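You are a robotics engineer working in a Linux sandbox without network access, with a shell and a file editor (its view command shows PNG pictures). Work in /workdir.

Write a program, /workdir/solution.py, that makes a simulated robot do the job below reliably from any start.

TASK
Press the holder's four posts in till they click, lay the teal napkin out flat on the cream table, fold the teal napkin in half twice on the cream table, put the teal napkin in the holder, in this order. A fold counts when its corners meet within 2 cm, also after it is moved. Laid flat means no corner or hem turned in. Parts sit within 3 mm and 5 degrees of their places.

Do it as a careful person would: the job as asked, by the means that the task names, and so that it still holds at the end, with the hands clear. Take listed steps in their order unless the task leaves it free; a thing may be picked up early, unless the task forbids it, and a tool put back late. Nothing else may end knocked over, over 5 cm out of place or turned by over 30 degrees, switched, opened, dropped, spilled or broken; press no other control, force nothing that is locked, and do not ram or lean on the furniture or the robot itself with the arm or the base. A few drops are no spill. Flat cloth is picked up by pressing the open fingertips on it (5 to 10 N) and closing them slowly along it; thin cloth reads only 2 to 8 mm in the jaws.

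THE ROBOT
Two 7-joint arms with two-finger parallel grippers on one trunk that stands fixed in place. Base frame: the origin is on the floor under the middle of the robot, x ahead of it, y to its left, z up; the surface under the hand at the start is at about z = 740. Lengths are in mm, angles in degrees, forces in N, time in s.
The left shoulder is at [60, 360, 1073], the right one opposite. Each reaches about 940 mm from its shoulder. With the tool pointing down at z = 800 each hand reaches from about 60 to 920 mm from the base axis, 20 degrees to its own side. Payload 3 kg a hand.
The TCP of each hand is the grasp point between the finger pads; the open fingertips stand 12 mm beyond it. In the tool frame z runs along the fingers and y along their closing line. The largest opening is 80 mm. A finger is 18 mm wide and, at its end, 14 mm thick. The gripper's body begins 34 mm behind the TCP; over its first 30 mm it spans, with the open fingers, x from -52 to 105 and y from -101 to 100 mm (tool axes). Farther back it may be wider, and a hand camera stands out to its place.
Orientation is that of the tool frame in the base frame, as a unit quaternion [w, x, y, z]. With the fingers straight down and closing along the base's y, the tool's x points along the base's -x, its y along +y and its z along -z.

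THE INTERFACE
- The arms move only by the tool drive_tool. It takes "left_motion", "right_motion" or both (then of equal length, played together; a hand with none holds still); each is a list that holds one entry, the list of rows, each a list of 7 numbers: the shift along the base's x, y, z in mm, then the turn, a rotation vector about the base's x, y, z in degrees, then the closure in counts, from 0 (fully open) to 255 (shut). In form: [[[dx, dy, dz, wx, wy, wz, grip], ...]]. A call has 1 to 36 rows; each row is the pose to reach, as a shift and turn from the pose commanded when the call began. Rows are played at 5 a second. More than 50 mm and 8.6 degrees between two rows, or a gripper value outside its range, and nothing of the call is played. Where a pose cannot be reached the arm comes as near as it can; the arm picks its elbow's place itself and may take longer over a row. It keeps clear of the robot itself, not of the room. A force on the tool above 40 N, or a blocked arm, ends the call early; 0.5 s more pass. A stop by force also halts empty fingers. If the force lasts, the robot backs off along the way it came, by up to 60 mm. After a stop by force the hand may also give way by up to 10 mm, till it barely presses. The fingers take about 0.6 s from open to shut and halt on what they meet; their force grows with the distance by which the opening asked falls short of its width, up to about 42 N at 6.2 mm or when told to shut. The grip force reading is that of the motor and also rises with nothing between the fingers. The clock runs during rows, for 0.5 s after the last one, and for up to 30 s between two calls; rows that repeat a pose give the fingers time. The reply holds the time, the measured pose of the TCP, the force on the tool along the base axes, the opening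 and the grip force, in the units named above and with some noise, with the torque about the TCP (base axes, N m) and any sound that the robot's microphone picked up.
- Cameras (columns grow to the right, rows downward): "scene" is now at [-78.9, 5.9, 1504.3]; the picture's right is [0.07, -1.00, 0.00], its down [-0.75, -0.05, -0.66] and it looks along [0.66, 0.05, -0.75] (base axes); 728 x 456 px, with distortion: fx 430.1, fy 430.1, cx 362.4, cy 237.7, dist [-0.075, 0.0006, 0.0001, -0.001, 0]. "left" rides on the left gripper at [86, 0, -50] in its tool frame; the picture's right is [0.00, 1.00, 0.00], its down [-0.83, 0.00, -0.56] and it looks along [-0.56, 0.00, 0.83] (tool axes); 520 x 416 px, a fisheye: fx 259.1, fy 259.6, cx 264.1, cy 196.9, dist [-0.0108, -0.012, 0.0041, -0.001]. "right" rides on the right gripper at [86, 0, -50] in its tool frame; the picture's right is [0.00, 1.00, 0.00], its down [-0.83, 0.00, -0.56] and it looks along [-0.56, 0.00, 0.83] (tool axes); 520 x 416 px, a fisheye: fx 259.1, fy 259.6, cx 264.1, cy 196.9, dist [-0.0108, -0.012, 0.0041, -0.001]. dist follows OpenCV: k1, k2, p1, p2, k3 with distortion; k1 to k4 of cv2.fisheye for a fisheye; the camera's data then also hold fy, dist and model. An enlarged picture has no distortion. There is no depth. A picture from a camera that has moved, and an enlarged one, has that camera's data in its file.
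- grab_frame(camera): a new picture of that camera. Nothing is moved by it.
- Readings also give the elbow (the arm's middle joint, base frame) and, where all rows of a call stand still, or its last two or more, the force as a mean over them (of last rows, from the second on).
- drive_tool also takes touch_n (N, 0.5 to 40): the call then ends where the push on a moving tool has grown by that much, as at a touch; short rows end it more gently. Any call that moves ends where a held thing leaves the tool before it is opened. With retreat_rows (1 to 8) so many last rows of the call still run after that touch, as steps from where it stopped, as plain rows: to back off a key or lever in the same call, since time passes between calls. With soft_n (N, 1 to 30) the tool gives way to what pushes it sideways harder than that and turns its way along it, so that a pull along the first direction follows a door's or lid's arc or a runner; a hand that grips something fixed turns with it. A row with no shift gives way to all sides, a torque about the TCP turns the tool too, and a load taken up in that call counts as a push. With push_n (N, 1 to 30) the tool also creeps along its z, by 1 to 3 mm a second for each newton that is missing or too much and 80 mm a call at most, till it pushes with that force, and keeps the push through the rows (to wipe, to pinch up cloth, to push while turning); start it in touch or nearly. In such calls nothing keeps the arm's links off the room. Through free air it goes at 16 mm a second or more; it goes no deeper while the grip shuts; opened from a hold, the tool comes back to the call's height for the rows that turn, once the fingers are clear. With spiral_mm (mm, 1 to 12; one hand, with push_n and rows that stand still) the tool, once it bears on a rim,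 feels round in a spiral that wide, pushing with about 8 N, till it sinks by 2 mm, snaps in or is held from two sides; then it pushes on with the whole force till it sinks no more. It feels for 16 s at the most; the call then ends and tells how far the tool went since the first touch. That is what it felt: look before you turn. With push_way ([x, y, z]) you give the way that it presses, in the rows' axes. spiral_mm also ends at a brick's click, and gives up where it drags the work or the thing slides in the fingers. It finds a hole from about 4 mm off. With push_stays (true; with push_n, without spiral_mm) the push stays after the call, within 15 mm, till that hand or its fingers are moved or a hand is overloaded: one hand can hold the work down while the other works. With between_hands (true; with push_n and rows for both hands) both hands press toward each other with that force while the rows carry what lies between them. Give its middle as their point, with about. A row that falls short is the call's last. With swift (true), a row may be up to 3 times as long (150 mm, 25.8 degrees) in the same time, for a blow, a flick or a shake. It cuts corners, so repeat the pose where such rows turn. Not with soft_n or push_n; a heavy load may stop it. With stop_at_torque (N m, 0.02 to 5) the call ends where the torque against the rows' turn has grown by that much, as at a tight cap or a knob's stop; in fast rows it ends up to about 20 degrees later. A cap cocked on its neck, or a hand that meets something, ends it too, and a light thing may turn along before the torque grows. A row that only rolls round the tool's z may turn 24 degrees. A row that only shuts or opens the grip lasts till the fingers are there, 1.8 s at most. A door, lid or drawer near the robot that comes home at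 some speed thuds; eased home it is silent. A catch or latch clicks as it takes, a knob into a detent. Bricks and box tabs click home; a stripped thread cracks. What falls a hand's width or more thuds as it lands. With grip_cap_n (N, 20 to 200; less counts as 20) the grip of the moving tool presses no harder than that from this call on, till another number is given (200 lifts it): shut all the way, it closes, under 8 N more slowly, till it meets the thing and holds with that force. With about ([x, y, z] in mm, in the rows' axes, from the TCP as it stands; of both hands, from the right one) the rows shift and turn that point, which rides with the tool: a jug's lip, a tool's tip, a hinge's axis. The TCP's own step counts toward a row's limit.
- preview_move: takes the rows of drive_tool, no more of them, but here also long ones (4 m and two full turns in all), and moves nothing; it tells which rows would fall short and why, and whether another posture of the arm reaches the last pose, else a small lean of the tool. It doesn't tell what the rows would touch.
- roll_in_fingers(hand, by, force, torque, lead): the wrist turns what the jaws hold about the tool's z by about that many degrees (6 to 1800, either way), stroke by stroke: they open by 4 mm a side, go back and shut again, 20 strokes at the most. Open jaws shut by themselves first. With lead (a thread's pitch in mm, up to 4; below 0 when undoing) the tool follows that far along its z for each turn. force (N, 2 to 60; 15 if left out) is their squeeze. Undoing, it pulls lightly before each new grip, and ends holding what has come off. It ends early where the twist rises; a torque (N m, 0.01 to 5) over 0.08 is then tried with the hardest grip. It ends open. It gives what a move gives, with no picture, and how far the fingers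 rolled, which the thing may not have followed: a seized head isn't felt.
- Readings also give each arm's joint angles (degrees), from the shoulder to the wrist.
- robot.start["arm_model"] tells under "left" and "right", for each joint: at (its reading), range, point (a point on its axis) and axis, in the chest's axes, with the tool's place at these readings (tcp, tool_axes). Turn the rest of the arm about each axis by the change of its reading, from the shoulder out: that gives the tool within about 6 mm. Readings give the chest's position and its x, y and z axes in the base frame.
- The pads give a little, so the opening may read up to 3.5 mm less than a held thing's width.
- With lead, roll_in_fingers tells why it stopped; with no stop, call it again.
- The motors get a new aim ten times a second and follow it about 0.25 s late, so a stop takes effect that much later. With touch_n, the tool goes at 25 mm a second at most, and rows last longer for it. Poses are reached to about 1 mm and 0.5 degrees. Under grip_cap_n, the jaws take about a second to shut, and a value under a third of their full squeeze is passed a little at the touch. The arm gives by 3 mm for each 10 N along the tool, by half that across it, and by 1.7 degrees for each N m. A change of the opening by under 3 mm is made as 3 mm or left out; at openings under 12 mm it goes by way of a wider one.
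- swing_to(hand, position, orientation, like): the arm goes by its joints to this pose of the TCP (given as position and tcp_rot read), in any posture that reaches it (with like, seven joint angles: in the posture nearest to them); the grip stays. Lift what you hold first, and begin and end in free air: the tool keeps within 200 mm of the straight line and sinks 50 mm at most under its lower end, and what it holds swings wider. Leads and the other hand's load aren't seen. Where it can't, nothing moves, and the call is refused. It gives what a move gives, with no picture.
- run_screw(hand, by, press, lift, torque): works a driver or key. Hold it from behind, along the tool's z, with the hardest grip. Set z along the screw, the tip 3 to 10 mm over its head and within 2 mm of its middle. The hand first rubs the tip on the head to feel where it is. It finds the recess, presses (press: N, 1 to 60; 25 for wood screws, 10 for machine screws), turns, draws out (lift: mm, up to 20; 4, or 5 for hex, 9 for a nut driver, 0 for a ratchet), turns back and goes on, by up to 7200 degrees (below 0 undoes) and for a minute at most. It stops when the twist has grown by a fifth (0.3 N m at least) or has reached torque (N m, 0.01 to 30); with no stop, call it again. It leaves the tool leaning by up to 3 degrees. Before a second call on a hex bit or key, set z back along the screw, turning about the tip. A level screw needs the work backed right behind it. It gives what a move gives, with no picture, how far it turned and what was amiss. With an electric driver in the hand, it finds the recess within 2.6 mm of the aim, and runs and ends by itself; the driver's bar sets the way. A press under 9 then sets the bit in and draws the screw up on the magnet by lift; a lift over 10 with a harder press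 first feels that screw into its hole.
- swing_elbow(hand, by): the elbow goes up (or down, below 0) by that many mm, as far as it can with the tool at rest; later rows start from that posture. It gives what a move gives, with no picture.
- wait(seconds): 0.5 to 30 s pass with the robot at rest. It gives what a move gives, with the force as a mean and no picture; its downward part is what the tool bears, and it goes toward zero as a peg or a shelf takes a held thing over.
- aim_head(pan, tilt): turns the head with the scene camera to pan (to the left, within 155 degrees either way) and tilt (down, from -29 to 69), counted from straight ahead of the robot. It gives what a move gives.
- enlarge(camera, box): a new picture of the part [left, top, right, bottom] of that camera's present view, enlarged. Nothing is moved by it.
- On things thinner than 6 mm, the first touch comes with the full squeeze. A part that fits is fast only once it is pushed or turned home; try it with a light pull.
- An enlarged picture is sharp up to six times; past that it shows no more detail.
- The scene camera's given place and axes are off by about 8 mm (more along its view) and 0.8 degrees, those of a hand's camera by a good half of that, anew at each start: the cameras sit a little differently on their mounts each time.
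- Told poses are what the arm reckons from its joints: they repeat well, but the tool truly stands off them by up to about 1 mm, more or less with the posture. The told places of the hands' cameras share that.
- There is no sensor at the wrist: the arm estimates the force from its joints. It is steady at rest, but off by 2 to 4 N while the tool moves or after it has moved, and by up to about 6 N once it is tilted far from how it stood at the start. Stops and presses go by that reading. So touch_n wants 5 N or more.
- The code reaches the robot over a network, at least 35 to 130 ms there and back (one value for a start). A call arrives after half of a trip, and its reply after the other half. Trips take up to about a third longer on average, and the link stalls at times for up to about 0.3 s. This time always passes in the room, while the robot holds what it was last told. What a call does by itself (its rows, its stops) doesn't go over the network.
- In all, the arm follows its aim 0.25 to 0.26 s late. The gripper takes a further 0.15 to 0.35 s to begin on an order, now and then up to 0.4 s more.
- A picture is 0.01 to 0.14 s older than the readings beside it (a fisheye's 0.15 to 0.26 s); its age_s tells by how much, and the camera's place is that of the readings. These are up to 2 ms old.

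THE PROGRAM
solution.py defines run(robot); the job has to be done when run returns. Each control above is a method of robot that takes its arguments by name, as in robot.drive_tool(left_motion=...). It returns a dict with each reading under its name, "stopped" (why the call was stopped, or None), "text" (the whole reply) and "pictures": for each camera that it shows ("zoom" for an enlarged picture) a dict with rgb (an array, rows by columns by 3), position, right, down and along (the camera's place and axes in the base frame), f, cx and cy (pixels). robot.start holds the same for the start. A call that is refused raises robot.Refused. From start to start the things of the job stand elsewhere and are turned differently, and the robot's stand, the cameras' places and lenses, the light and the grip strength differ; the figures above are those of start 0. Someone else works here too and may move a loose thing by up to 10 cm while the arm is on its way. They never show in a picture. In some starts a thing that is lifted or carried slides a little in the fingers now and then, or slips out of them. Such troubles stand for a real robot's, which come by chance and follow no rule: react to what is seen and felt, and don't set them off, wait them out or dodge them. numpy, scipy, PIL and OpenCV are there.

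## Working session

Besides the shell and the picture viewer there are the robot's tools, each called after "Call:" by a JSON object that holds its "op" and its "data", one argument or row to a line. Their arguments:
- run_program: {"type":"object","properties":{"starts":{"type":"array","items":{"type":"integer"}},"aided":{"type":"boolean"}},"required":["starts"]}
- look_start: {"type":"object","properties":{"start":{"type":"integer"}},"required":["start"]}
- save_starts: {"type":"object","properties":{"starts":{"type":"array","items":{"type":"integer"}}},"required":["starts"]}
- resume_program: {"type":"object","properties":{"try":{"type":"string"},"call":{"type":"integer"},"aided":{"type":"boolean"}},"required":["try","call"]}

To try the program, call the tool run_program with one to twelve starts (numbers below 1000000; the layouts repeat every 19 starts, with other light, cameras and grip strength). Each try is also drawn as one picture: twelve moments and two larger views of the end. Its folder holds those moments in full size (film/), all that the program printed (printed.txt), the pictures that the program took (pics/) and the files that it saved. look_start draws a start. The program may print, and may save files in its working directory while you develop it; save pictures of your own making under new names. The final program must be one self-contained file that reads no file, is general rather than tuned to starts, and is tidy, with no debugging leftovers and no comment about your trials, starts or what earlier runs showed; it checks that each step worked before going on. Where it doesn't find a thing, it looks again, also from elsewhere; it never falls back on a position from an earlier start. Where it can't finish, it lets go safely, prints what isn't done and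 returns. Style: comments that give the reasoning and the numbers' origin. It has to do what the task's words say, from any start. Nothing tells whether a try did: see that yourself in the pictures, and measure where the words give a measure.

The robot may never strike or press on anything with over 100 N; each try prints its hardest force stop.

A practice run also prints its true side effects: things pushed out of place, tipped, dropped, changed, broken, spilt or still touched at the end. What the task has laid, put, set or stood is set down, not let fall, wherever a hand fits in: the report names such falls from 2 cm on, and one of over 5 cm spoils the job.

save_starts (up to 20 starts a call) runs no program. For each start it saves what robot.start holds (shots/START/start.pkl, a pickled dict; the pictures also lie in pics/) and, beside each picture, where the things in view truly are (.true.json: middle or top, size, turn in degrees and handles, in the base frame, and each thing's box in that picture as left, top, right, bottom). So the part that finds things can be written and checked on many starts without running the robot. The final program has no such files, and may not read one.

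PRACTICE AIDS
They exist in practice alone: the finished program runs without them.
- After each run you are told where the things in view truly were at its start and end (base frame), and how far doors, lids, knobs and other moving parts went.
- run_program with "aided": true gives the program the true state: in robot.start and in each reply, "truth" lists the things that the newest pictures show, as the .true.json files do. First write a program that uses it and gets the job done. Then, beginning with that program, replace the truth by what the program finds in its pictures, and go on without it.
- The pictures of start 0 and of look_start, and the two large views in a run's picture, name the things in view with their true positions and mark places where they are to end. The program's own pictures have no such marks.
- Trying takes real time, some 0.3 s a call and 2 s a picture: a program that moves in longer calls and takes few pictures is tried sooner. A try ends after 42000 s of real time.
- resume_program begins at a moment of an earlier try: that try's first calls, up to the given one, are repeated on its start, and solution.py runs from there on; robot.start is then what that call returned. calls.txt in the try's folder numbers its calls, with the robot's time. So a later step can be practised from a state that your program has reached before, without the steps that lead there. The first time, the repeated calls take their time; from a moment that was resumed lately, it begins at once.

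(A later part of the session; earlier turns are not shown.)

```bash
cd /workdir; cat src/f_cloth.py src/h_main.py
```

```text
# ---- Handling cloth ----

PINCH_JAWS = 44.0           # narrower jaws raise no ridge in a cloth this stiff
PINCH_PUSH = 7.0            # the task gives 5 to 10 N
LAYERS_PUSH = 12.0          # a lower layer is only dragged by the one on it, and needs more to buckle
LAYERS_JAWS = 49.0          # from wider jaws the ridge comes flat-topped and falls over to one side
HEM_INSET, HEM_FOOT = 4.0, 11.0     # a hem is held so far in from it, with so much beyond the outer finger
LAYER = 0.67                # the cloth's thickness
HOLDING = (0.9, 14.0)       # one layer reads about 1.8 in the jaws, a ridge of several up to 12; empty ones 0.7
ARM_GAP = 185.0             # arms that come closer dodge each other, the left elbow toward the wall
TOUCH_Z = TABLE_Z + TIP     # the TCP with the fingertips on the table
OVER_POSTS = 835.0          # the TCP with the fingertips 10 mm over a post
# A brush, as (way out from a corner's tip, fingertips over the table): high enough to turn a
# standing flap of 16 mm over by its tip, and then down on that flap.
BRUSH = ((-40, 6), (-12, 9), (12, 9), (12, 1))
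GLIDE_GAP, GLIDE_JAWS, GLIDE_PUSH = 240.0, 60.0, 5.0    # four fingertips in a row then span most of the napkin


class Pinch:
    """Where open jaws come down on the cloth, and the angle across which they close; if `free`, others will do.

    The hand shifts by `sweep` as they close; at half the jaws' width one finger stands still and the other rakes.
    If that one is on the bare table, `step` is the thickness of the cloth under the first.
    A pinch that has to be exact names the `corner` (place, way inward, way along) by which it is set.
    Of its `tilts`, those near `tilt` are the best.
    """

    def __init__(self, place, angle, jaws=PINCH_JAWS, sweep=(0.0, 0.0), free=False, step=0.0, corner=None,
                 tilts=(0, 6, -6, 12, -15, 22, -28), tilt=0, push=PINCH_PUSH):
        self.place, self.angle, self.jaws, self.free, self.tilt = np.array(place), angle, jaws, free, tilt
        self.sweep, self.step, self.corner, self.tilts, self.push = np.array(sweep), step, corner, tilts, push

    def roll(self, opening):
        """The lean that keeps both fingertips down at that opening."""
        return math.degrees(self.step / (max(opening, 12.0) + FINGER[1])) * unit(self.sweep)


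def hem_pinch(corner, inward, along):
    """Rakes a single corner along its hem, so that no more than a short foot is left beyond the fingers."""
    return Pinch(corner + HEM_INSET * inward + (PINCH_JAWS / 2 + HEM_FOOT) * along, angle_of(inward),
                 sweep=PINCH_JAWS / 2 * along, corner=(corner, inward, along))


def crease_pinches(rim, ahead, **options):
    """Both hands' pinches on a line across the strip, from a place on its hems; they lean apart to stand so close."""
    return {hand: Pinch(rim - depth * left_of(ahead), angle_of(ahead) + 90, LAYERS_JAWS, tilts=(6, 9, 12, 15), tilt=9, **options)
            for hand, depth in (("left", 20), ("right", 168))}


def arm_gap(poses):
    """The least distance between the middles of two arms, from above the hands to the elbows."""
    def line(hand, pose):
        wrist, z = wrist_of(hand, pose), pose.rot[:, 2]
        joints = np.array([pose.p - 150 * z, pose.p - WRIST_BACK * z, wrist, elbow_of(hand, wrist)])
        return np.linspace(joints[:-1], joints[1:], 12).reshape(-1, 3)

    return spatial.distance.cdist(*itertools.starmap(line, poses.items())).min() if len(poses) == 2 else np.inf


class Hold:
    """The hands that hold the cloth, moving as one body. Its angle is square to the line between them;
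    a single hand turns and leans with its arm."""

    def __init__(self, poses):
        places = [poses[hand].p[:2] for hand in HANDS if hand in poses]
        self.middle, self.gap = np.mean(places, 0), dist(places[0], places[-1])
        self.angle = wrap(angle_of(places[0] - places[-1]) - 90) if self.gap else bearing(*poses, self.middle)
        self.yaws = {hand: pose.yaw - self.angle for hand, pose in poses.items()}
        # Hands that stand close keep their lean along that line, which holds their wrists apart.
        self.splays = {hand: pose.lean @ heading(self.angle + 90) if 0 < self.gap < 220 else 0.0 for hand, pose in poses.items()}

    def poses(self, middle, z, angle=0.0, prefer=0.0):
        """The hands' poses there, leaning along that angle as nearly as preferred as their reach allows; or None."""
        angle = angle if self.gap else bearing(*self.yaws, middle)
        ahead = heading(angle)
        places = {hand: middle + SIDE[hand] * self.gap / 2 * left_of(ahead) for hand in self.yaws}
        # Where a wrist runs out of turn, it twists the cloth a little.
        yaws = {hand: np.clip(np.clip(yaw + angle, *(bearing(hand, places[hand]) + 0.99 * np.array(ROLL_RANGE[hand]))),
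                              yaw + angle - 20, yaw + angle + 20) for hand, yaw in self.yaws.items()}
        # The right hand may lean back some more, to keep its wrist off the left forearm.
        for lean, duck in itertools.product((0, 8, -8, 16, -16, 24, -24, 32, -32, 40, -40, 48, 56),
                                            (0, 8, 16, 24) if self.gap and angle < -20 else (0,)):
            poses = {hand: Pose(at(places[hand], z), yaws[hand],
                                (prefer + lean - duck * (hand == "right")) * ahead + self.splays[hand] * left_of(ahead))
                     for hand in places}
            if all(reaches(hand, pose) for hand, pose in poses.items()) and arm_gap(poses) >= ARM_GAP:
                return poses
        return None

    def lift_way(self, middle, z, angle=0.0):
        """Up by 200 mm at the most, and on in an even turn to that place."""
        low = min(z, TOUCH_Z + 200)
        return [self.poses(self.middle + t * (middle - self.middle), low + t * (z - low),
                           self.angle + t * (angle - self.angle)) for t in np.linspace(0, 1, 5)]


def shifted(poses, shifts):
    """The hands' poses, each shifted level. Hands that stand close keep their gap, or the arms would dodge each other."""
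    hold = Hold(poses)
    if 0 < hold.gap < 175:
        line = left_of(heading(hold.angle))
        mean = np.mean([shift @ line for shift in shifts.values()])
        shifts = {hand: shift + (mean - shift @ line) * line for hand, shift in shifts.items()}
    return {hand: pose.moved(at(shifts[hand], 0)) for hand, pose in poses.items()}


class Hands:
    """Pinches, carries and lets go of the napkin."""

    def __init__(self, room):
        self.room, self.rig = room, room.rig
        self.pinches = {}
        self.raked = {}     # to which side of its heading each hand has raked: 1, -1, or 0 for a plain pinch

    # -- planning --

    @staticmethod
    def apart(poses):
        """Whether the hands' bodies keep 8 mm between them, and the arms as much as the robot wants."""
        if arm_gap(poses) < ARM_GAP:
            return False
        body = np.vstack([np.reshape(np.meshgrid(*map(np.linspace, low, high, (4, 9, 3))), (3, -1)).T
                          for low, high in HAND_BOXES])
        return all(np.linalg.norm(own - np.clip(own, low, high), axis=1).min() > 8
                   for own in ((one.p + body @ one.rot.T - other.p) @ other.rot
                               for one, other in itertools.permutations(poses.values(), 2))
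                   for low, high in HAND_BOXES)

    def passable(self, way):
        """Whether shut hands may stand at each of a list of {hand: pose}."""
        return all(way) and all(all(self.room.clear(hand, pose, 0.0) for hand, pose in poses.items()) and self.apart(poses)
                                for poses in way)

    def stances(self, hand, pinch):
        """(cost, pose) of the best ways in which a hand can make that pinch."""
        out = []
        for turn in np.arange(-360, 361, 22.5 if pinch.free else 180):
            yaw = wrap(pinch.angle, 180) + turn
            poses = (tilted(at(pinch.place, self.room.level_at(pinch.place) + dip(tilt)), yaw, tilt) for tilt in pinch.tilts)
            # With the wrist nearly straight the arm misjudges its push, by as much as 60 N.
            poses = (pose for pose in poses if self.room.clear(hand, pose, pinch.jaws)
                     and wrist_bend(hand, pose) > (24 if pinch.free else 18))
            out += [(0.3 * abs(wrap(turn, 90)) + abs(pose.tilt - pinch.tilt) ** 1.1 + 0.1 * abs(yaw - bearing(hand, pinch.place))
                     + 20 * (wrist_bend(hand, pose) < 24), pose)
                    for pose in itertools.islice(poses, 1 if pinch.free else None)]
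        return sorted(out, key=lambda option: option[0])[:7 if pinch.free else None]

    def approach(self, poses):
        """The way to over those poses; the wrists do their turning while the hands are still far apart."""
        def between(hand, along, turned):
            start, end = self.rig.pose(hand), poses[hand].at_height(TRAVEL_Z + 30)
            turn = start.blend(end, turned)
            return Pose(start.blend(end, along).p, turn.yaw, turn.lean)

        return [{hand: between(hand, *shares) for hand in poses} for shares in ((0.3, 0.5), (0.6, 1), (1, 1))]

    def plan(self, pinches, route):
        """The best poses for {hand: pinch} from which `route` finds the hold a clear way; or None."""
        options = itertools.product(*(self.stances(hand, pinch) for hand, pinch in pinches.items()))
        previews = 0
        for option in sorted(options, key=lambda option: sum(cost for cost, _ in option)):
            poses = {hand: pose for hand, (_, pose) in zip(pinches, option)}
            way = self.apart(poses) and route(Hold(poses))
            if way and self.passable(way):
                if self.rig.can_follow(self.approach(poses) + [poses] + way):
                    return poses
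                previews += 1
                if previews == 3:
                    break
        return None

    # -- moving --

    def holds(self, hand):
        return HOLDING[0] < self.rig.width(hand) < HOLDING[1]

    def poses(self, hands=None):
        return {hand: self.rig.pose(hand) for hand in hands or self.pinches}

    def shift(self, by, hands=None, **options):
        return self.rig.go({hand: pose.moved(by) for hand, pose in self.poses(hands).items()}, **options)

    def untwist(self):
        """Rows twist the left arm bit by bit, which would send its elbow to the wall once the hand is drawn in."""
        if "left" in self.pinches and self.rig.now["left_joint angles"][2] < -8:
            self.room.untwist(9.0)

    def hover(self, pinches, poses):
        """Takes the open hands to over their poses; False if they didn't get there."""
        self.pinches = dict(pinches)
        jaws = max(pinch.jaws for pinch in pinches.values())
        way = self.approach(poses)
        self.rig.follow({h: [stop[h] for stop in way] + [pose.at_height(TRAVEL_Z)] for h, pose in poses.items()},
                        speed=225, opening=jaws, rest=1)
        self.untwist()
        return all(dist(self.rig.pose(h).p, pose.at_height(TRAVEL_Z).p) < 8 for h, pose in poses.items())

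    def descend(self, poses, jaws=None):
        """Comes down to those poses; from a post's height on by touch, since things may have been moved."""
        self.rig.go({h: pose.at_height(max(min(self.rig.pose(h).p[2], OVER_POSTS), pose.p[2] + 20)) for h, pose in poses.items()},
                    speed=150, opening=jaws)
        self.rig.go(poses, speed=40, touch_n=12)

    def press(self, force, hands):
        """Lets the hands creep down till they push with that force."""
        for _ in range(5):
            self.rig.play({h: [(self.rig.pose(h), self.rig.opening[h])] * 5 for h in hands}, push_n=force, push_way=STRAIGHT_DOWN)
            if min(self.rig.force(hand)[2] for hand in hands) > 0.7 * force:
                break

    def work_jaws(self, opening, shifts, push=0.0):
        """Takes the jaws evenly to an opening while each hand of {hand: shift} shifts level, with that push if any.

        A fingertip that moves on the bare table may judder, which reads as a push and ends the call; then it goes on.
        """
        starts, done = {hand: self.rig.opening[hand] for hand in shifts}, dict.fromkeys(shifts, 0.0)

        def row(hand, pose, t):
            gaps = [starts[hand] + share * (opening - starts[hand]) for share in (done[hand], t)]
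            roll = self.pinches[hand].roll(min(gaps)) - self.pinches[hand].roll(gaps[0])
            return Pose(pose.p + at((t - done[hand]) * shifts[hand], 0), pose.yaw, pose.lean + roll), gaps[1]

        for _ in range(5):
            rows = max(2, round(10 * (1 - min(done.values()))))
            steps = {h: [row(h, pose, t) for t in [*np.linspace(done[h], 1, rows + 1)[1:], 1, 1]]
                     for h, pose in self.poses(shifts).items()}
            if not self.rig.play(steps, **(dict(push_n=push, push_way=STRAIGHT_DOWN) if push else {}))["stopped"]:
                break
            for hand in shifts:
                done[hand] = np.clip((self.rig.width(hand) - starts[hand]) / (opening - starts[hand]), 0, 1)
                self.rig.opening[hand] = self.rig.width(hand) if self.rig.width(hand) > 12 else opening
            if push:
                self.press(push, shifts)

    def pinch(self, poses, jaws=None):
        """From above, presses the fingers on the cloth, closes them and lifts a little; True if all hold."""
        pinches = {hand: self.pinches[hand] for hand in poses}
        self.raked.update({h: round(unit(pinches[h].sweep) @ heading(pose.yaw + 90)) for h, pose in poses.items()})
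        self.descend({h: Pose(pose.p + 10 * UP, pose.yaw, pose.lean + pinches[h].roll(pinches[h].jaws))
                      for h, pose in poses.items()}, jaws)
        l0 = [self.rig.pose(h).lean for h in poses]  # DEV
        push = max(pinch.push for pinch in pinches.values())
        self.press(min(push, PINCH_PUSH), poses)
        if push > PINCH_PUSH:   # in two stages, since the hand creeps the faster the more is missing
            self.press(push, poses)
        off = [np.r_[self.rig.pose(h).p[2] - poses[h].p[2], self.rig.pose(h).lean - l] for h, l in zip(poses, l0)]; f = [self.rig.force(h)[2] for h in poses]  # DEV
        if push > PINCH_PUSH:   # if such a push ends all at once, the layers spring apart
            self.rig.set_jaws(poses, 0.0, rows=8)
            self.shift(5 * UP, poses, speed=5)
        else:
            self.work_jaws(0.0, {h: pinch.sweep for h, pinch in pinches.items()}, push)
        self.rig.go({h: Pose(self.rig.pose(h).p + 20 * UP, pose.yaw, pose.lean) for h, pose in poses.items()}, speed=60)
        log("  pinch", *poses.values(), "off", *off, "F", np.array(f), "w", [self.rig.width(h) for h in poses], "t", self.rig.now["time_s"])  # DEV
        return all(map(self.holds, poses))

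    def carry(self, way, speed, rest=1):
        """Takes the hands through a list of {hand: pose}; True if they get to its end and still hold.

        A call also ends early where a part of the cloth slips or an elbow has to dodge, so it goes on from there.
        """
        way = list(filter(None, way))
        for _ in range(4 if way else 0):
            way = [self.poses()] + way
            reply = self.rig.follow({h: [poses[h] for poses in way[1:]] for h in self.pinches}, speed, rest=rest)
            now = self.poses()
            if all(dist(now[h].p, way[-1][h].p) < 8 for h in now) or not all(map(self.holds, now)):
                if not all(map(self.holds, now)): log("  lost", now, [self.rig.width(h) for h in now])  # DEV
                return all(map(self.holds, now))
            log("  short", now, [l for l in reply["text"].splitlines() if "out of reach" in l])  # DEV
            leg = np.argmin([sum(dist(a[h].p, now[h].p) + dist(now[h].p, b[h].p) - dist(a[h].p, b[h].p) for h in now)
                             for a, b in zip(way, way[1:])])
            if "blocked" in str(reply["stopped"]) or max(np.linalg.norm(self.rig.force(hand)) for hand in now) > 25:
                self.rig.go({h: pose.blend(way[leg][h], 40 / max(dist(pose.p, way[leg][h].p), 40)) for h, pose in now.items()})
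                self.room.mind_elbow("left")
                break
            way = way[leg + 1:]
        return False

    def fling(self, way):
        """Comes to rest at the first of a list of {hand: pose} and goes through the others in one row each."""
        if not (all(way) and self.carry(way[:1], 150, rest=6)):
            return False
        rows = {hand: [pose] for hand, pose in self.poses().items()}
        for (hand, poses), (last, stop) in itertools.product(rows.items(), zip(way, way[1:])):
            turn = math.hypot(stop[hand].yaw - poses[-1].yaw, dist(stop[hand].lean, poses[-1].lean))
            turned = poses[-1].blend(stop[hand], 22 / max(turn, 22))       # a swift row may turn by 25 degrees
            poses.append(Pose(poses[-1].p + stop[hand].p - last[hand].p, turned.yaw, turned.lean))
        t = self.rig.now["time_s"]  # DEV
        self.rig.play({hand: [(pose, 0.0) for pose in poses[1:]] for hand, poses in rows.items()}, swift=True)
        log("  fling", round(self.rig.now["time_s"] - t, 1), Hold(way[0]).middle, [round(dist(self.rig.pose(h).p, way[-1][h].p)) for h in rows])  # DEV
        return all(map(self.holds, rows))

    def draw_taut(self, most, ease):
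        """Parts the hands slowly till the cloth pulls, and eases off, or till they are `most` apart."""
        hold = Hold(self.poses())

        def part(by, **options):
            way = at(left_of(heading(hold.angle)) * by / 2, 0)
            return self.rig.go({h: pose.moved(SIDE[h] * way) for h, pose in self.poses().items()}, **options)

        if len(self.pinches) == 2 and hold.gap < most and part(most - hold.gap, speed=14, touch_n=6)["stopped"]:
            f = [self.rig.force(h)[1] for h in HANDS]  # DEV
            part(-ease, speed=40)
            log("  taut", round(hold.gap), round(Hold(self.poses()).gap), np.array(f), np.array([self.rig.force(h)[1] for h in HANDS]))  # DEV

    def set_down(self):
        """Where a carry has ended early, one hand keeps the cloth and takes it down to the middle of the lane."""
        high = [h for h, pose in self.poses().items() if self.holds(h) and pose.p[2] > self.room.level_at(pose.p) + TIP + 40]
        if high:
            hand = max(high, key=HANDS.index)
            log("  set down", self.poses())  # DEV
            if self.pinches.pop(OTHER[hand], None):
                self.rig.set_jaws([OTHER[hand]], PINCH_JAWS)
                self.room.park([OTHER[hand]])
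            spot = np.array([self.room.table[0] - 20, self.room.lane])
            goal = self.room.pose_at(hand, at(within_reach(hand, spot, 730.0), OVER_POSTS))
            self.room.travel(hand, goal, TOUCH_Z + 250, speed=150)
            self.descend({hand: goal.at_height(self.room.level_at(goal.p) + TIP + 14)})

    def rise(self):
        self.shift(40 * UP, speed=70)
        self.rig.go({h: pose.at_height(max(pose.p[2], TRAVEL_Z + 55)) for h, pose in self.poses().items()})

    def let_go(self, way=-1):
        """Opens the jaws and rises. After a rake the finger that stood still does so again; with `way` 1, the other."""
        self.set_down()
        jaws = min(FULL_OPEN, 14 + max(pinch.jaws for pinch in self.pinches.values()))
        self.work_jaws(jaws, {h: way * self.raked[h] * jaws / 2 * heading(pose.yaw + 90) for h, pose in self.poses().items()})
        self.rise()

    def iron_out(self):
        """From 30 mm up, lays a held hem down and draws its corners out under the outer fingers.

        The hands come down inward, so the feet beyond the fingers trail and cannot tuck under.
        """
        line = left_of(heading(Hold(self.poses()).angle))
        self.rig.go({h: Pose(at(pose.p[:2] - SIDE[h] * 12 * line, TOUCH_Z + 6), pose.yaw, pose.lean)
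                     for h, pose in self.poses().items()}, speed=40)
        self.press(4.0, HANDS)
        probe(self, "down")  # DEV
        jaws = PINCH_JAWS + HEM_FOOT + 3
        self.work_jaws(jaws, {h: SIDE[h] * (12 + jaws / 2) * line for h in HANDS}, 4.0)
        self.rise()

    def heap_aside(self, outline, avoid):
        """Lifts the napkin by a pinch near its middle, but off the places to avoid, and heaps it on open table."""
        spot = self.room.open_spot(130.0)

        def route(hold):
            return [hold.poses(place, TOUCH_Z + z) for place, z in
                    ((hold.middle, 150), (hold.middle, 350), (spot - [50, 0], 350), (spot, 150), (spot + [40, 0], 25))]

        places = [place for place in Chart(outline.middle, 120.0, 20.0).grid(0)[..., :2].reshape(-1, 2)
                  if outline.depth(place) > 20 and all(dist(place, other) > 45 for other in avoid)]
        for place, hand in itertools.product(sorted(places, key=lambda place: dist(place, outline.middle)), HANDS):
            pinches = {hand: Pinch(place, 0, 56.0, free=True)}
            poses = self.plan(pinches, route)
            if poses:
                if self.hover(pinches, poses) and self.pinch(poses):
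                    self.carry(route(Hold(self.poses())), 120)
                return self.let_go()

    def glide_way(self, stops):
        """The list of {hand: pose} as the middle between the hands goes through those (x, y, angle); or None."""
        stops, ways = np.vstack([np.linspace(a, b, 4) for a, b in zip(stops, stops[1:])]), []
        for hand in HANDS:
            options = ([tilted(at(placed((0, SIDE[hand] * GLIDE_GAP / 2), stop), TABLE_Z + dip(tilt)), stop[2], tilt) for stop in stops]
                       for tilt in (0, -8, 8, -16, 16, -24, -30))
            ways.append(next((way for way in options if all(
                self.room.clear(hand, pose, GLIDE_JAWS) and wrist_bend(hand, pose) > 22 for pose in way)), []))
        return [dict(zip(HANDS, poses)) for poses in zip(*ways)] or None

    def glide(self, way):
        """From just above, presses the open fingers on the lying cloth and slides it along that way; this leaves no crease."""
        self.rig.go({hand: pose.moved(40 * UP) for hand, pose in way[0].items()}, speed=150)
        self.descend({hand: pose.moved(10 * UP) for hand, pose in way[0].items()})
        self.press(GLIDE_PUSH, HANDS)
        self.rig.follow({hand: [poses[hand].at_height(pose.p[2]) for poses in way[1:]] for hand, pose in self.poses().items()},
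                        speed=55, rest=2, push_n=GLIDE_PUSH, push_way=STRAIGHT_DOWN)
        log("  glide", *self.poses().values(), [round(dist(self.rig.pose(h).p, way[-1][h].p)) for h in HANDS], *(self.rig.force(h) for h in HANDS))  # DEV
        self.shift(40 * UP, speed=100)

    def stroke(self, place, out):
        """(hand, pose to look from, poses of a brush outward over a corner); or None.

        The camera stands over the cloth, since from outside a flap that stands up would look like the point.
        """
        strokes = []
        for hand, tilt, turn in itertools.product(HANDS, (0, 12, -15, 22, -28), range(-180, 181, 15)):
            yaw = bearing(hand, place) + turn
            cost = abs(tilt) + 0.05 * abs(turn) - 10 * SIDE[hand] * out[1] - 60 * min(heading(yaw) @ out, 0.3)
            strokes.append((cost, hand, yaw, tilt))
        for _, hand, yaw, tilt in sorted(strokes):
            way = [tilted(at(place + step * out, TABLE_Z + dip(tilt) + gap), yaw, tilt) for step, gap in BRUSH]
            lookout = tilted(at(place - 70 * out + (50 - 2.8 * tilt) * heading(yaw), TRAVEL_Z), yaw, tilt)
            if (all(self.room.clear(hand, pose, 0.0) for pose in (way[0], way[-1], lookout))
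                    and all(reaches(hand, pose.at_height(TRAVEL_Z + 55)) for pose in (way[0], lookout))):
                return hand, lookout, way
        return None

    def brush(self, hand, way):
        """Makes that stroke with shut fingers, and rests on the corner, since a crease gives slowly."""
        self.descend({hand: way[0]}, 0.0)
        self.rig.follow({hand: way[1:]}, speed=25, rest=8, touch_n=12)
        self.shift(25 * UP, [hand], speed=80)
# ---- The job ----

def run(robot):
    room = Room(robot)
    left_to_do = ["posts pressed in", "napkin laid flat, folded twice and put in the holder"]
    try:
        if not (room.survey() or room.survey()):
            raise Trouble("the holder's holes could not be made out")
        Posts(room).run()
        left_to_do.pop(0)
        log("posts done", room.rig.now["time_s"])  # DEV
        Napkin(room).run()
        left_to_do.pop(0)
    except Trouble as trouble:
        print(f"Not done: {'; '.join(left_to_do)} ({trouble}).")
    if room.home is not None:
        room.slide_holder(room.home)
    room.park()
    Napkin(room).see("end", HOLDER_Z + 6)  # DEV
```

```bash
cd /workdir; sed -n 205,262p src/g_napkin.py; cat src/z48.py; cat src/zdev.py; cat /tmp/mk.sh
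```

```text
    def tip_worth(self, tip):
        """How likely a tip is one of the napkin's corners; they hang lowest, so they trail when it is laid down."""
        return ((3.0 if tip.true else np.interp(tip.opening, (60, 100, 140), (1.6, 1.0, 0.2)))
                + np.interp(self.trailed(tip.place), (70, 220), (0, 2)))

    def pair_worth(self, outline, a, b):
        """How likely two tips are the ends of one hem; from those the napkin hangs flat."""
        span, line = dist(a.place, b.place), unit(b.place - a.place)
        worth = self.tip_worth(a) + self.tip_worth(b) + np.interp(span, (150, 340, 390, 430), (0, 1.5, 1.5, -3))
        # Between opposite corners the outline is much longer than a hem.
        worth += np.interp(abs(wrap(a.along - b.along, outline.girth)), (400, 480), (0, -5))
        # A true corner's hems run off at 135 degrees to its way out.
        return worth + sum(np.interp(tip.out @ way, (-0.96, -0.86, -0.5, -0.2), (-2, 1.5, 1.5, 0))
                           for tip, way in ((a, line), (b, -line)) if tip.true)

    def tip_pinch(self, tip):
        """A corner buckles best along a hem. A blunt tip may be a corner that is turned in; the pinch keeps behind that."""
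        depth = 38 if tip.true else np.interp(tip.opening, (100, 115), (38, 48))
        return Pinch(tip.place - depth * tip.out, angle_of(tip.out) + 45, free=True)

    def moves(self, outline):
        """(worth, grip, pinches, way along x) of the ways to take the napkin up and lay it down more open.

        An edge is drawn the way it faces, so the cloth doesn't turn over in the fingers.
        """
        moves = [(self.tip_worth(tip) - dist(tip.place, SHOULDER[hand][:2]) / 300, "tip", {hand: self.tip_pinch(tip)}, -1)
                 for tip in outline.tips for hand in HANDS]
        for left, right in itertools.permutations(outline.tips, 2):
            span, angle = dist(left.place, right.place), wrap(angle_of(left.place - right.place) - 90)
            pinches = {"left": self.tip_pinch(left), "right": self.tip_pinch(right)}
            # The arms need more room when one hand is behind the other, and most with the right one ahead.
            if (not -60 < angle < 100 or dist(*(pinch.place for pinch in pinches.values()))
                    < np.interp(angle, (-60, -30, 35, 60), (260, 165, 165, 210))):
                continue
            worth = self.pair_worth(outline, left, right) - abs(angle) / 50
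            way = 1 if ((left.place + right.place) / 2 - outline.middle) @ heading(angle) > 0 else -1
            whole = outline.wholeness(left.place, right.place) if 315 < span < 390 else 0.0
            moves.append((worth + 4 * whole, "tips", pinches, way))
            if whole > 0.5 and all(tip.opening < 122 for tip in (left, right)):
                rakes = {hand: hem_pinch(tip.place, -way * heading(angle), -SIDE[hand] * heading(angle + 90))
                         for hand, tip in zip(HANDS, (left, right))}
                moves.append((worth + 3 + 8 * whole, "hem", rakes, way))

        def rank(move):     # a pinch that has left the cloth where it was is not worth making again and again
            repeats = sum(hand in move[2] and dist(place, move[2][hand].place) < 12 for hand, place in self.tried[-12:])
            return repeats - move[0] - 0.6 * self.chance.random()

        return sorted(moves, key=rank)

    def spread(self, outline, grip, pinches, way):
        """Takes the napkin up by those pinches, draws it taut and lays it down; False if no way is found."""
        hands, lane, high = self.hands, self.room.lane, TOUCH_Z + LAYS[grip][1] + 35
        # A single tip is drawn aslant, so that it and the corner that trails each come to lie on one hand's side.
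        ahead, middle = heading(130) if grip == "tip" else way * heading(0), np.array([600.0, lane])

        def end(hold):
            if way < 0:
                return np.array([self.hem_x + 20 * (grip != "hem"), lane + 160 * (grip == "tip")])
def gp(n,tag,a=None):
    rig=n.rig; rig.look('scene'); C=corners(rig); a=heading(SLANT+90) if a is None else a
    F=np.array([at(a,0),at(left_of(a),0),UP]); log('  ##'+tag,'max',round(max(dist(a,b) for a in C for b in C)),[(F@(c-at(C[0],740))).round().astype(int).tolist() for c in C],'t',rig.now['time_s'])
def rel(n,tag,pic=False):
    rig=n.rig; v=rig.look('scene'); C=corners(rig); H=n.hands
    hold=Hold(H.poses()); F=np.array([at(heading(hold.angle),0),at(heading(hold.angle+90),0),UP])
    log('  @'+tag,'max',round(max(dist(a,b) for a in C for b in C)),[rig.width(h) for h in H.pinches],[(F@(c-rig.pose('left').p)).round().astype(int).tolist() for c in C])
    if pic:
        P=[p.p for p in H.poses().values()]+list(C)
        keep(n.room,'p',rig.enlarge(v,[p+[a,b,0] for p in P for a in (-60,60) for b in (-60,60)]))
def to_hang(n,o):
    class Stop(Exception): pass
    H=n.hands; carry=H.carry
    def c(way,speed,rest=1):
        carry(way,speed,rest); raise Stop
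    H.carry=c
    try: n.fold_second(o)
    except Stop: return True
    finally: H.carry=carry
def lay(n,tag,marks,origin,angle,speed=90,pic=False):
    """marks: (s, v, z, lean)"""
    H=n.hands; hold=Hold(H.poses()); a=heading(angle); W=[]
    for s,v,z,lean in marks:
        P=hold.poses(origin+s*a+v*left_of(a),TOUCH_Z+z,angle)
        if not P: return log('no pose',tag,s,z)
        if lean: P={h:Pose(p.p,p.yaw,p.lean+(lean-p.lean@a)*a) for h,p in P.items()}
        W.append(P)
    up=hold.poses(hold.middle,TOUCH_Z+205,hold.angle)
    if not n.rig.can_follow([up]+W): return log('preview no',tag)
    H.carry([up,W[0]],150,rest=6); rel(n,'   hang',pic); H.carry(W[1:],speed,rest=3); rel(n,tag,pic)
def lay_swift(n,tag,marks,k,origin,angle,pic=False):
    H=n.hands; hold=Hold(H.poses()); a=heading(angle); W=[hold.poses(origin+s*a+v*left_of(a),TOUCH_Z+z,angle) for s,v,z,_ in marks]
    H.carry([hold.poses(hold.middle,TOUCH_Z+205,hold.angle),W[0]],150,rest=8); rel(n,'   hang',pic)
    n.rig.play({h:[(w[h],0.0) for w in W[1:k+1]] for h in HANDS},swift=True); H.carry(W[k+1:],90,rest=3); rel(n,tag,pic)
def marks_way(n,marks,origin,angle):
    hold=Hold(n.hands.poses()); a=heading(angle)
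    return [hold.poses(origin-b*a,TOUCH_Z+z,angle,l) for b,z,l in marks]
def open_front(H,ahead,jaws):
    H.work_jaws(jaws,{h:jaws/2*ahead for h in HANDS})
def close_front(H,ahead,jaws,push):
    H.work_jaws(0.0,{h:-jaws/2*ahead for h in HANDS},push)
def ptrial(n,k,push,jaws,rows=10,off=0.0,insets=(20,168),tilt=9,first=False,stages=None,ease=False):
    """k: node line from the rear end"""
    H=n.hands; rig=n.rig; rig.look('scene'); C=corners(rig)[:,:2]
    a=heading(30); s=C@a; rear,front=C[s<s.mean()].mean(0),C[s>s.mean()].mean(0); a=unit(front-rear); line=left_of(a); ang=angle_of(a)
    rim=(rear+front)/2 if k==8 else rear+(23.4*k-1.5)*a if k<8 else front-(23.4*(16-k)-1.5)*a
    rim=rim+off*a+3*line
    pin={h:Pinch(rim-d*line,ang+90,jaws,push=push) for h,d in zip(HANDS,insets)}
    P={h:tilted(at(pin[h].place,TABLE_Z+dip(tilt)),ang-90*SIDE[h],tilt) for h in HANDS}
    if first: H.hover(pin,P)
    H.pinches=pin; H.raked={h:0 for h in HANDS}
    rig.go({h:p.moved(40*UP) for h,p in P.items()},opening=jaws,speed=150); rig.go({h:p.moved(8*UP) for h,p in P.items()},speed=60)
    H.press(7.0,HANDS)
    if push>7: H.press(push,HANDS)
    def d(tag,pic=False):
        v=rig.look('left')
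        if pic: keep(n.room,'p',v,'left')
        D=corners(rig)
        if D is None: rig.look('scene'); D=corners(rig)
        return f"{tag} {((D[:,:2]-C)@np.array([a,line]).T).round().astype(int).tolist()}"
    out=[]
    if stages: stages(H,rig,jaws,push)
    else: rig.play({h:[(rig.pose(h),w) for w in [*np.linspace(jaws,0,rows+1)[1:],0,0]] for h in HANDS},push_n=push,push_way=STRAIGHT_DOWN)
    out.append(d('shut',True)); pass
    if ease: H.shift(6*UP,speed=4); out.append(d('eased'))
    rig.go({h:Pose(rig.pose(h).p+20*UP,p.yaw,p.lean) for h,p in P.items()},speed=60); out.append(d('up',True))
    log(f'T k{k} push {push} jaws {jaws} rows {rows} off {off}',[rig.width(h) for h in HANDS],[rig.now[h+'_grasp_force'] for h in HANDS],*out)
    H.shift(-17*UP,speed=60); H.work_jaws(jaws+6,{h:np.zeros(2) for h in HANDS},7.0); H.shift(40*UP,speed=100)
def to_first_carry(n,f,o,go=True):
    class Stop(Exception): pass
    H=n.hands; carry=H.carry
    def c(way,speed,rest=1):
        raise Stop
    H.carry=c
    try: f(o)
    except Stop: return True
    finally: H.carry=carry
def land(n,tag,marks,k,origin,speed=70,hang=False):
    """marks (s,z,lean); first k after the start are swift"""
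    H=n.hands; hold=Hold(H.poses()); ang=30; a=heading(ang); W=[hold.poses(origin+s*a,TOUCH_Z+z,ang,l) for s,z,l in marks]
    H.carry([hold.poses(origin+(marks[0][0]+10)*a,TOUCH_Z+200,ang,marks[0][2]),W[0]],150,rest=5)
    if hang: rel(n,'   hang',True)
    if k: n.rig.play({h:[(w[h],0.0) for w in W[1:k+1]] for h in HANDS},swift=True)
    H.carry(W[k+1:],speed,rest=1); rel(n,tag); keep(n.room,'q',n.rig.look('left'),'left')
def squeeze(end,cap=None,rows=6):
    def f(H,rig,jaws,push):
        rig.set_jaws(HANDS,end,rows=rows,rest=1,**(dict(grip_cap_n=cap) if cap else {})); log('   end',end,'cap',cap,[rig.width(h) for h in HANDS],[rig.now[h+'_grasp_force'] for h in HANDS],rig.now['time_s'])
    return f
SAVED=[]
def nap(rig):
    t=rig.now.get('truth') or []; t=t['things'] if isinstance(t,dict) else t
    return next((x for x in t if x['name']=='teal napkin'),None)
def corners(rig):
    n=nap(rig); return None if n is None else np.array(n['own_corners'])
def keep(room,tag,v,camera='scene'):
    SAVED.append(dict(tag=tag,camera=camera,picture=dict(v.picture,rgb=cv2.imencode('.jpg',v.rgb,[cv2.IMWRITE_JPEG_QUALITY,95,cv2.IMWRITE_JPEG_SAMPLING_FACTOR,cv2.IMWRITE_JPEG_SAMPLING_FACTOR_444])[1]),t=room.rig.now['time_s'],mount=room.rig.mount[camera],cream=room.cream[camera],truth=nap(room.rig),table=room.table,holder=room.holder,block=room.block))
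def dump_state(room):
    pickle.dump(dict(mount=room.rig.mount,cream=room.cream,table=room.table,holder=room.holder,block=room.block,home=room.home,lane=room.lane,seated=room.seated),open('state.pkl','wb'))
def restore(room):
    import base64
    s=pickle.loads(base64.b64decode(STATE)); room.rig.mount.update(s.pop('mount')); room.__dict__.update(s); dump_state(room)
def told(rig):
    n=nap(rig)
    if n is None: return ''
    C=np.array(n['own_corners']); d=lambda i,j: round(dist(C[i],C[j]))
    return f"| open {n['lies_open']} top {n['top_z']:.0f} hems {d(0,1)} {d(1,2)} {d(2,3)} {d(3,0)} diag {d(0,2)} {d(1,3)} z {C[:,2].astype(int)}"
def centring(rig,poses,ahead,offset):
    C=corners(rig)
    if C is None: return ''
    C=C[:,:2]; s=C@ahead; lo,hi=C[s<s.mean()],C[s>=s.mean()]; a=left_of(ahead); out=[]
    for h,p in poses.items():
        f=lambda S: np.interp(p.p[:2]@a,*zip(*sorted((c@a,c@ahead) for c in S))) if np.ptp(S@a)>100 else (S@ahead).mean()
        out.append(round(float(p.p[:2]@ahead-(f(lo)+f(hi))/2),1))
    return out,'border ok' if (C[0]-C.mean(0))@offset>0 else 'BORDER WRONG'
HOLDERS=np.array([[604, -82], [653, -169], [452, -187], [489, -148], [570, -197], [602, -277], [557, -118], [490, -12], [662, -166], [627, -216], [660, -147], [669, -214], [530, -87], [694, -195], [519, -75], [468, -175], [546, -122], [789, -148], [729, -228]])
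def K(room): return int(np.argmin(np.linalg.norm(HOLDERS-room.home[:2],axis=1)))
def corner_truth(rig,view,place):
    C=corners(rig)
    if C is None: return ''
    k=int(np.argmin(np.linalg.norm(C[:,:2]-place,axis=1))); out=unit(C[k,:2]-C[:,:2].mean(0))
    return f"c{k} out {(C[k,:2]-place)@out:.0f} z {C[k,2]-740:.0f}"
def near_truth(rig,place,ahead,across):
    C=corners(rig)
    if C is None: return ''
    return [(k,round((c[:2]-place)@ahead),round((c[:2]-place)@across)) for k,c in enumerate(C) if dist(c[:2],place)<45 and c[2]<770]
def probe(H,tag):
    rig=H.rig
    if 'truth' not in rig.now: return
    for h in H.pinches: keep(H.room,tag,rig.look(h),h)
    C=corners(rig)
    if C is None: return
    hold=Hold(H.poses()); h=next(iter(H.pinches)); a=hold.angle if hold.gap else wrap(rig.pose(h).yaw,180); F=np.array([at(heading(a),0),at(heading(a+90),0),UP])
    log('  @'+tag,round(hold.gap),[rig.width(h) for h in H.pinches],[(F@(c-rig.pose(h).p)).round().astype(int).tolist() for c in C])
def gaps(rig,tag,ahead):
    rig.look('scene'); C=corners(rig)
    if C is None: return
    F=np.array([at(ahead,0),at(left_of(ahead),0),UP]); base=C[np.argmin(C[:,2])]
    log('  #'+tag,'max',round(max(dist(a,b) for a in C for b in C)),[(F@(c-base)).round().astype(int).tolist() for c in C])
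def top_view(n,outline,tag):
    room=n.room; h='right'; yaw=bearing(h,outline.box[:2])
    room.travel(h,Pose(at(outline.box[:2]-10*heading(yaw),1000),yaw,-12*heading(yaw)) if dist(outline.box[:2],SHOULDER[h][:2])<650 else Pose(at(outline.box[:2]-20*heading(yaw),1000),yaw),rest=1)
    keep(room,'top_'+tag,room.look(h),h); room.park()
#!/bin/bash
# usage: mk.sh STATE_RUN helper.py <<< body
cd /workdir; { cat src/$2; cat; } > src/z99.py; python3 src/build.py z99.py state=$1
```

```bash
cd /workdir; cat src/a_core.py
```

```text
import itertools
import math

import cv2
import numpy as np
from scipy import ndimage, optimize, spatial, stats
from scipy.spatial.transform import Rotation
import time, pickle, json  # DEV
np.set_printoptions(precision=1, suppress=True, linewidth=200)  # DEV
CAP = 1e9  # DEV
def log(*a): open("log.txt", "a").write(" ".join(str(x) for x in a) + "\n")  # DEV

# Lengths are in mm, angles in degrees, forces in N; places are in the base frame.

# ---- The robot, from its description ----
HANDS = ("left", "right")
OTHER = {"left": "right", "right": "left"}
SIDE = {"left": 1.0, "right": -1.0}
SHOULDER = {"left": np.array([60.0, 360.0, 1073.0]), "right": np.array([60.0, -360.0, 1073.0])}
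DOWN = np.diag([-1.0, 1.0, -1.0])   # fingers down, hand camera toward the robot
UP = np.array([0.0, 0.0, 1.0])
FULL_OPEN = 80.0
TIP = 12.0                          # the fingertips stand this far beyond the TCP
FINGER = (18.0, 14.0)               # a fingertip's width and thickness
WRIST_BACK, WRIST_OFF = 207.0, 88.0  # the wrist's middle from the TCP (arm model)
UPPER_ARM, FOREARM = 327.0, 393.0   # (arm model)
ELBOW_MAX_Y = 388.0                 # the elbow bulges by 95 mm, and the wall on the left may stand at 515
ARM_MAX, ARM_MIN = 690.0, 245.0     # shoulder to wrist: 719 stretched, 225 folded, less a margin
ROLL_RANGE = {"left": (-195.0, 105.0), "right": (-105.0, 195.0)}  # last joint, less 14 degrees
MAX_ROWS = 36

TABLE_Z = 740.0


class Trouble(Exception):
    """A step has failed in a way that trying again does not mend."""


# ---- Geometry ----

def unit(v):
    v = np.asarray(v, float)
    return v / max(np.linalg.norm(v), 1e-9)


def heading(deg):
    """The level unit vector at that angle from the base's x."""
    return np.array([math.cos(math.radians(deg)), math.sin(math.radians(deg))])


def angle_of(v):
    return math.degrees(math.atan2(v[1], v[0]))


def wrap(deg, period=360.0):
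    return (deg + period / 2) % period - period / 2


def left_of(v):
    return np.array([-v[1], v[0]])


def at(xy, z):
    return np.array([xy[0], xy[1], z], float)


def dist(a, b):
    return float(np.linalg.norm(np.asarray(a, float) - np.asarray(b, float)))


def placed(points, pose):
    """Points of a thing's own plane in the base frame; its pose is (x, y, angle)."""
    u = heading(pose[2])
    return np.asarray(pose[:2]) + np.asarray(points, float) @ np.array([u, left_of(u)])


def own_places(points, pose):
    """The other way round: places of the base frame in a thing's own plane."""
    return placed(np.asarray(points)[..., :2] - pose[:2], (0, 0, -pose[2]))


def rectangle(length, width):
    return np.array([[-1, -1], [1, -1], [1, 1], [-1, 1]]) * [length / 2, width / 2]


class Pose:
    """A tool pose: the TCP, a yaw about the vertical and a lean.

    At yaw 0 the hand camera looks along +x and the jaws close along y. The
    lean is a level vector: the fingers point that way by its length in degrees.
    Blending these numbers never winds the wrist the long way round.
    """

    def __init__(self, p, yaw=0.0, lean=(0.0, 0.0)):
        self.p, self.yaw, self.lean = np.array(p, float), float(yaw), np.array(lean, float)

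    @property
    def rot(self):
        swing, turn = (cv2.Rodrigues(np.radians(v))[0] for v in ([self.lean[1], -self.lean[0], 0], [0, 0, self.yaw]))
        return swing @ turn @ DOWN

    def moved(self, shift):
        return Pose(self.p + shift, self.yaw, self.lean)

    @property
    def tilt(self):
        return float(self.lean @ heading(self.yaw))

    def at_height(self, z):
        return Pose(at(self.p, z), self.yaw, self.lean)

    def blend(self, other, t):
        return Pose(self.p + t * (other.p - self.p), self.yaw + t * (other.yaw - self.yaw),
                    self.lean + t * (other.lean - self.lean))
    def __repr__(self): return f"<{self.p} yaw {self.yaw:.0f} lean {self.lean}>"  # DEV


def tilted(p, yaw, tilt):
    """A pose tilted about the jaws' closing line, so both fingertips stay level; above 0 the camera dips."""
    return Pose(p, yaw, tilt * heading(yaw))


def dip(tilt):
    """How far under the TCP a tilted finger's lowest edge lies."""
    return TIP * math.cos(math.radians(tilt)) + FINGER[0] / 2 * math.sin(math.radians(abs(tilt)))


def bearing(hand, p):
    """The direction from that hand's shoulder to a place."""
    return angle_of(np.asarray(p)[:2] - SHOULDER[hand][:2])


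def wrist_of(hand, pose):
    z = pose.rot[:, 2]
    flange = pose.p - WRIST_BACK * z
    # The wrist's middle lies beside the tool's axis, toward the forearm, which comes from above.
    back = SHOULDER[hand] + 150.0 * UP - flange
    return flange + WRIST_OFF * unit(back - (back @ z) * z)


def elbow_of(hand, wrist):
    """The elbow stands in the arm's upright plane; a hand drawn in sends it back and outward."""
    arm = wrist - SHOULDER[hand]
    length = np.linalg.norm(arm)
    rise = math.asin(arm[2] / length) + math.acos((UPPER_ARM ** 2 + length ** 2 - FOREARM ** 2) / (2 * UPPER_ARM * length))
    return SHOULDER[hand] + UPPER_ARM * at(math.cos(rise) * unit(arm[:2]), math.sin(rise))


def reaches(hand, pose, spare=0.0):
    """Whether the arm gets there with its last joint in range and its elbow off the wall on the left."""
    wrist, (low, high) = wrist_of(hand, pose), ROLL_RANGE[hand]
    if not (ARM_MIN + spare <= dist(wrist, SHOULDER[hand]) <= ARM_MAX - spare and low <= pose.yaw - bearing(hand, pose.p) <= high):
        return False
    # With the hand high and drawn in, the arm also swivels its elbow outward, by up to 50 mm.
    return hand == "right" or (elbow_of(hand, wrist)[1] < max(ELBOW_MAX_Y, wrist[1])
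                               and dist(pose.p[:2], SHOULDER[hand][:2]) > np.interp(pose.p[2], (880, 900, 1000), (0, 300, 360)))


def wrist_bend(hand, pose):
    """The angle between forearm and fingers at a pose within reach."""
    wrist = wrist_of(hand, pose)
    return math.degrees(math.acos(unit(wrist - elbow_of(hand, wrist)) @ pose.rot[:, 2]))


# ---- Cameras ----

class View:
    """A picture with its camera's place, corrected by a mount error (turn, shift in its axes)."""

    def __init__(self, picture, error=np.zeros(6)):
        self.picture, self.rgb = picture, picture["rgb"]
        told = np.array([picture["right"], picture["down"], picture["along"]], float).T
        told = Rotation.from_matrix(told).as_matrix()
        self.axes = told @ Rotation.from_rotvec(error[:3], degrees=True).as_matrix()
        self.eye = np.asarray(picture["position"], float) + told @ error[3:]
        self.focal = np.array([picture["f"], picture.get("fy", picture["f"])])
        self.middle = np.array([picture["cx"], picture["cy"]])
        self.size = np.array(self.rgb.shape[1::-1])

    def project(self, points):
        """The pixels of points (any shape ending in 3)."""
        c = (np.asarray(points, float) - self.eye) @ self.axes
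        k, model = self.picture.get("dist"), self.picture.get("model")
        if model == "fisheye":
            r = np.maximum(np.hypot(c[..., 0], c[..., 1]), 1e-9)
            t = np.arctan2(r, c[..., 2])
            bent = t * (1 + k[0] * t ** 2 + k[1] * t ** 4 + k[2] * t ** 6 + k[3] * t ** 8)
            xy = c[..., :2] * (np.where(t < 1.5, bent, 9.0) / r)[..., None]
        else:
            xy = c[..., :2] / np.maximum(c[..., 2:], 1.0)
            if model == "radial":
                x, y = np.clip(xy[..., 0], -1.5, 1.5), np.clip(xy[..., 1], -1.5, 1.5)
                r2 = x * x + y * y
                gain = 1 + k[0] * r2 + k[1] * r2 ** 2 + k[4] * r2 ** 3
                xy = np.stack([x * gain + 2 * k[2] * x * y + k[3] * (r2 + 2 * x * x),
                               y * gain + k[2] * (r2 + 2 * y * y) + 2 * k[3] * x * y], -1)
        return xy * self.focal + self.middle

    def rays(self, pixels):
        """Unit directions in the base frame through pixels (n by 2)."""
        xy = (np.asarray(pixels, float).reshape(-1, 1, 2) - self.middle) / self.focal
        k, model = self.picture.get("dist"), self.picture.get("model")
        if model == "fisheye":
            xy = cv2.fisheye.undistortPoints(xy, np.eye(3), np.asarray(k, float))
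        elif model == "radial":
            xy = cv2.undistortPoints(xy, np.eye(3), np.asarray(k, float))
        d = np.c_[xy.reshape(-1, 2), np.ones(len(xy))] @ self.axes.T
        return d / np.linalg.norm(d, axis=1, keepdims=True)

    def on_level(self, pixels, z):
        """Where the rays through pixels meet the level plane at height z (n by 2)."""
        d = self.rays(pixels)
        return (self.eye + d * ((z - self.eye[2]) / np.minimum(d[:, 2], -1e-3))[:, None])[:, :2]

    def sample(self, points, image=None):
        """The picture's values at points (rows by columns by 3); 0 outside the picture."""
        uv = self.project(points).astype(np.float32)
        return cv2.remap(self.rgb if image is None else image, uv[..., 0], uv[..., 1], cv2.INTER_LINEAR)


class Chart:
    """A level map seen from above, with x up and y to the left, `step` mm to a cell."""

    def __init__(self, centre, half, step):
        self.step = step
        self.origin = np.asarray(centre[:2], float) + half
        self.shape = tuple(np.round(np.ones(2) * 2 * half / step).astype(int) + 1)

    def places(self, cells):
        return self.origin - np.asarray(cells, float)[..., ::-1] * self.step

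    def cells(self, places):
        """(column, row) of places."""
        return ((self.origin - np.asarray(places, float)[..., :2]) / self.step)[..., ::-1]

    def grid(self, z):
        rows, cols = np.indices(self.shape)
        return np.dstack([self.places(np.dstack([cols, rows])), np.full(self.shape, float(z))])

    def mask(self, polygon):
        out = np.zeros(self.shape, np.uint8)
        cv2.fillPoly(out, [np.round(self.cells(polygon) * 16).astype(np.int32)], 1, shift=4)
        return out > 0


# ---- The robot's calls ----

class Rig:
    """Keeps the latest readings and turns poses into rows."""

    def __init__(self, robot):
        self.robot = robot
        self.now = dict(robot.start)
        self.opening = {h: self.width(h) if self.width(h) > 16 else 0.0 for h in HANDS}
        self.mount = {c: np.zeros(6) for c in ("scene",) + HANDS}
        self.clicks = 0

    def note(self, reply):
        self.now.update(reply)
        self.clicks += "snap" in str(reply.get("heard"))
        if reply.get("heard"): log("      heard", reply["heard"], self.now["time_s"])  # DEV
        if self.now["left_elbow"][1] > 410: log("      ELBOW", self.now["left_elbow"], self.pose("left"), self.now["left_joint angles"])  # DEV
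        if self.now["time_s"] > CAP: raise SystemError("cap")  # DEV
        return reply

    def width(self, hand):
        return self.now[hand + "_width"]

    def force(self, hand):
        return np.array(self.now[hand + "_wrist_force"], float)

    def rot(self, hand):
        w, x, y, z = self.now[hand + "_tcp_rot"]
        return Rotation.from_quat([x, y, z, w]).as_matrix()

    def pose(self, hand):
        rot, p = self.rot(hand), self.now[hand + "_position"]
        z = rot[:, 2]
        lean = unit(z[:2]) * math.degrees(math.acos(np.clip(-z[2], -1, 1)))
        yaw = angle_of((Pose(p, 0.0, lean).rot @ DOWN).T @ -rot[:, 0])
        middle = bearing(hand, p) + np.mean(ROLL_RANGE[hand])
        return Pose(p, middle + wrap(yaw - middle), lean)

    @staticmethod
    def rows(start, steps):
        """The rows for [(pose, opening), ...] from a start; their turns run on past half a turn."""
        rows, last = [], np.zeros(3)
        for pose, opening in steps:
            turn = Rotation.from_matrix(pose.rot @ start.rot.T).as_rotvec(degrees=True)
            last = min(turn, turn - 360 * unit(turn), key=lambda option: dist(option, last))
            rows.append([*map(float, pose.p - start.p), *map(float, last),
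                         int(np.clip(round(255 * (1 - opening / FULL_OPEN)), 0, 255))])
        return rows

    def can_follow(self, way):
        """Whether the robot's own preview finds a list of {hand: pose} within reach and clear of itself."""
        motions = {hand + "_motion": [self.rows(self.pose(hand), [(poses[hand], 0) for poses in way])]
                   for hand in way[0]}
        try:
            text = self.robot.preview_move(**motions)["text"]
        except self.robot.Refused:
            log("      preview refused")  # DEV
            return False
        if "fall short" in text: log("      preview", text.replace("\n", " | ")[:200])  # DEV
        return "fall short" not in text

    def play(self, steps, **options):
        """Plays {hand: [(pose, opening), ...]}; a stop ends it."""
        starts = {hand: self.pose(hand) for hand in steps}
        for first in range(0, len(next(iter(steps.values()))), MAX_ROWS):
            motions = {}
            for hand in steps:
                part = steps[hand][first:first + MAX_ROWS]
                motions[hand + "_motion"] = [self.rows(starts[hand], part)]
                starts[hand], self.opening[hand] = part[-1]
            reply = self.note(self.robot.drive_tool(**motions, **options))
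            if reply["stopped"]:
                log("      stop:", reply["stopped"][:110], {h: self.pose(h) for h in steps})  # DEV
                break
        return reply

    def follow(self, ways, speed=200.0, opening=None, rest=0, **options):
        """Takes the hands through {hand: [poses]} together, starting and ending gently."""
        ways = {h: [self.pose(h)] + list(w) for h, w in ways.items()}
        legs = len(next(iter(ways.values()))) - 1
        # Each leg's length in rows: five rows a second, at most 45 mm and 7.5 degrees a row.
        spans = [max(max(dist(w[i].p, w[i + 1].p) / min(speed / 5, 45.0),
                         math.hypot(w[i + 1].yaw - w[i].yaw, dist(w[i].lean, w[i + 1].lean)) / 7.0, 1e-3)
                     for w in ways.values()) for i in range(legs)]
        marks = np.r_[0.0, np.cumsum(spans)]
        count = math.ceil(marks[-1]) + (1 if marks[-1] > 1.5 else 0)
        steps = np.ones(count)
        steps[[0, -1]] = 0.5
        times = np.interp(np.cumsum(steps) / steps.sum() * marks[-1], marks, np.arange(legs + 1))
        rows = {}
        for hand, way in ways.items():
            gap = self.opening[hand] if opening is None else opening
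            poses = [way[min(int(t), legs - 1)].blend(way[min(int(t), legs - 1) + 1], t - min(int(t), legs - 1))
                     for t in times]
            rows[hand] = [(pose, gap) for pose in poses + poses[-1:] * rest]
        return self.play(rows, **options)

    def go(self, goals, **options):
        return self.follow({h: [pose] for h, pose in goals.items()}, **options)

    def set_jaws(self, hands, opening, rows=1, rest=2, **options):
        """Takes the jaws to that opening in so many rows, with the hands at rest."""
        return self.play({h: [(self.pose(h), w) for w in [*np.linspace(self.opening[h], opening, rows + 1)[1:]] + [opening] * rest]
                          for h in hands}, **options)

    def swing(self, hand, pose, joints):
        """Goes to a pose by the joints, to the posture nearest to those angles; by rows if that is refused."""
        x, y, z, w = map(float, Rotation.from_matrix(pose.rot).as_quat())
        try:
            self.note(self.robot.swing_to(hand=hand, position=pose.p.tolist(), orientation=[w, x, y, z],
                                          like=[float(angle) for angle in joints]))
        except self.robot.Refused:
            log("      swing refused")  # DEV
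            self.go({hand: pose})

    def wait(self, seconds):
        return self.note(self.robot.wait(seconds=seconds))

    def look(self, camera):
        picture = self.note(self.robot.grab_frame(camera=camera))["pictures"][camera]
        return View(picture, self.mount[camera])

    def enlarge(self, view, points):
        """The part of the head's present view that holds these points, enlarged."""
        pixels = view.project(points)
        box = np.r_[np.maximum(pixels.min(0), 0), np.minimum(pixels.max(0), view.size - 1)]
        reply = self.note(self.robot.enlarge(camera="scene", box=[int(v) for v in box]))
        return View(reply["pictures"]["zoom"], self.mount["scene"])
# DEV<


def devtruth(rig, name):
    t = rig.now.get("truth") or []
    t = t["things"] if isinstance(t, dict) else t
    return [(x.get("centre"), x.get("tilt"), x.get("yaw")) if "own_corners" not in x else (np.array(x["own_corners"]).astype(int).tolist(), x["lies_open"], x["top_z"]) for x in t if x["name"] == name]
# DEV>
```

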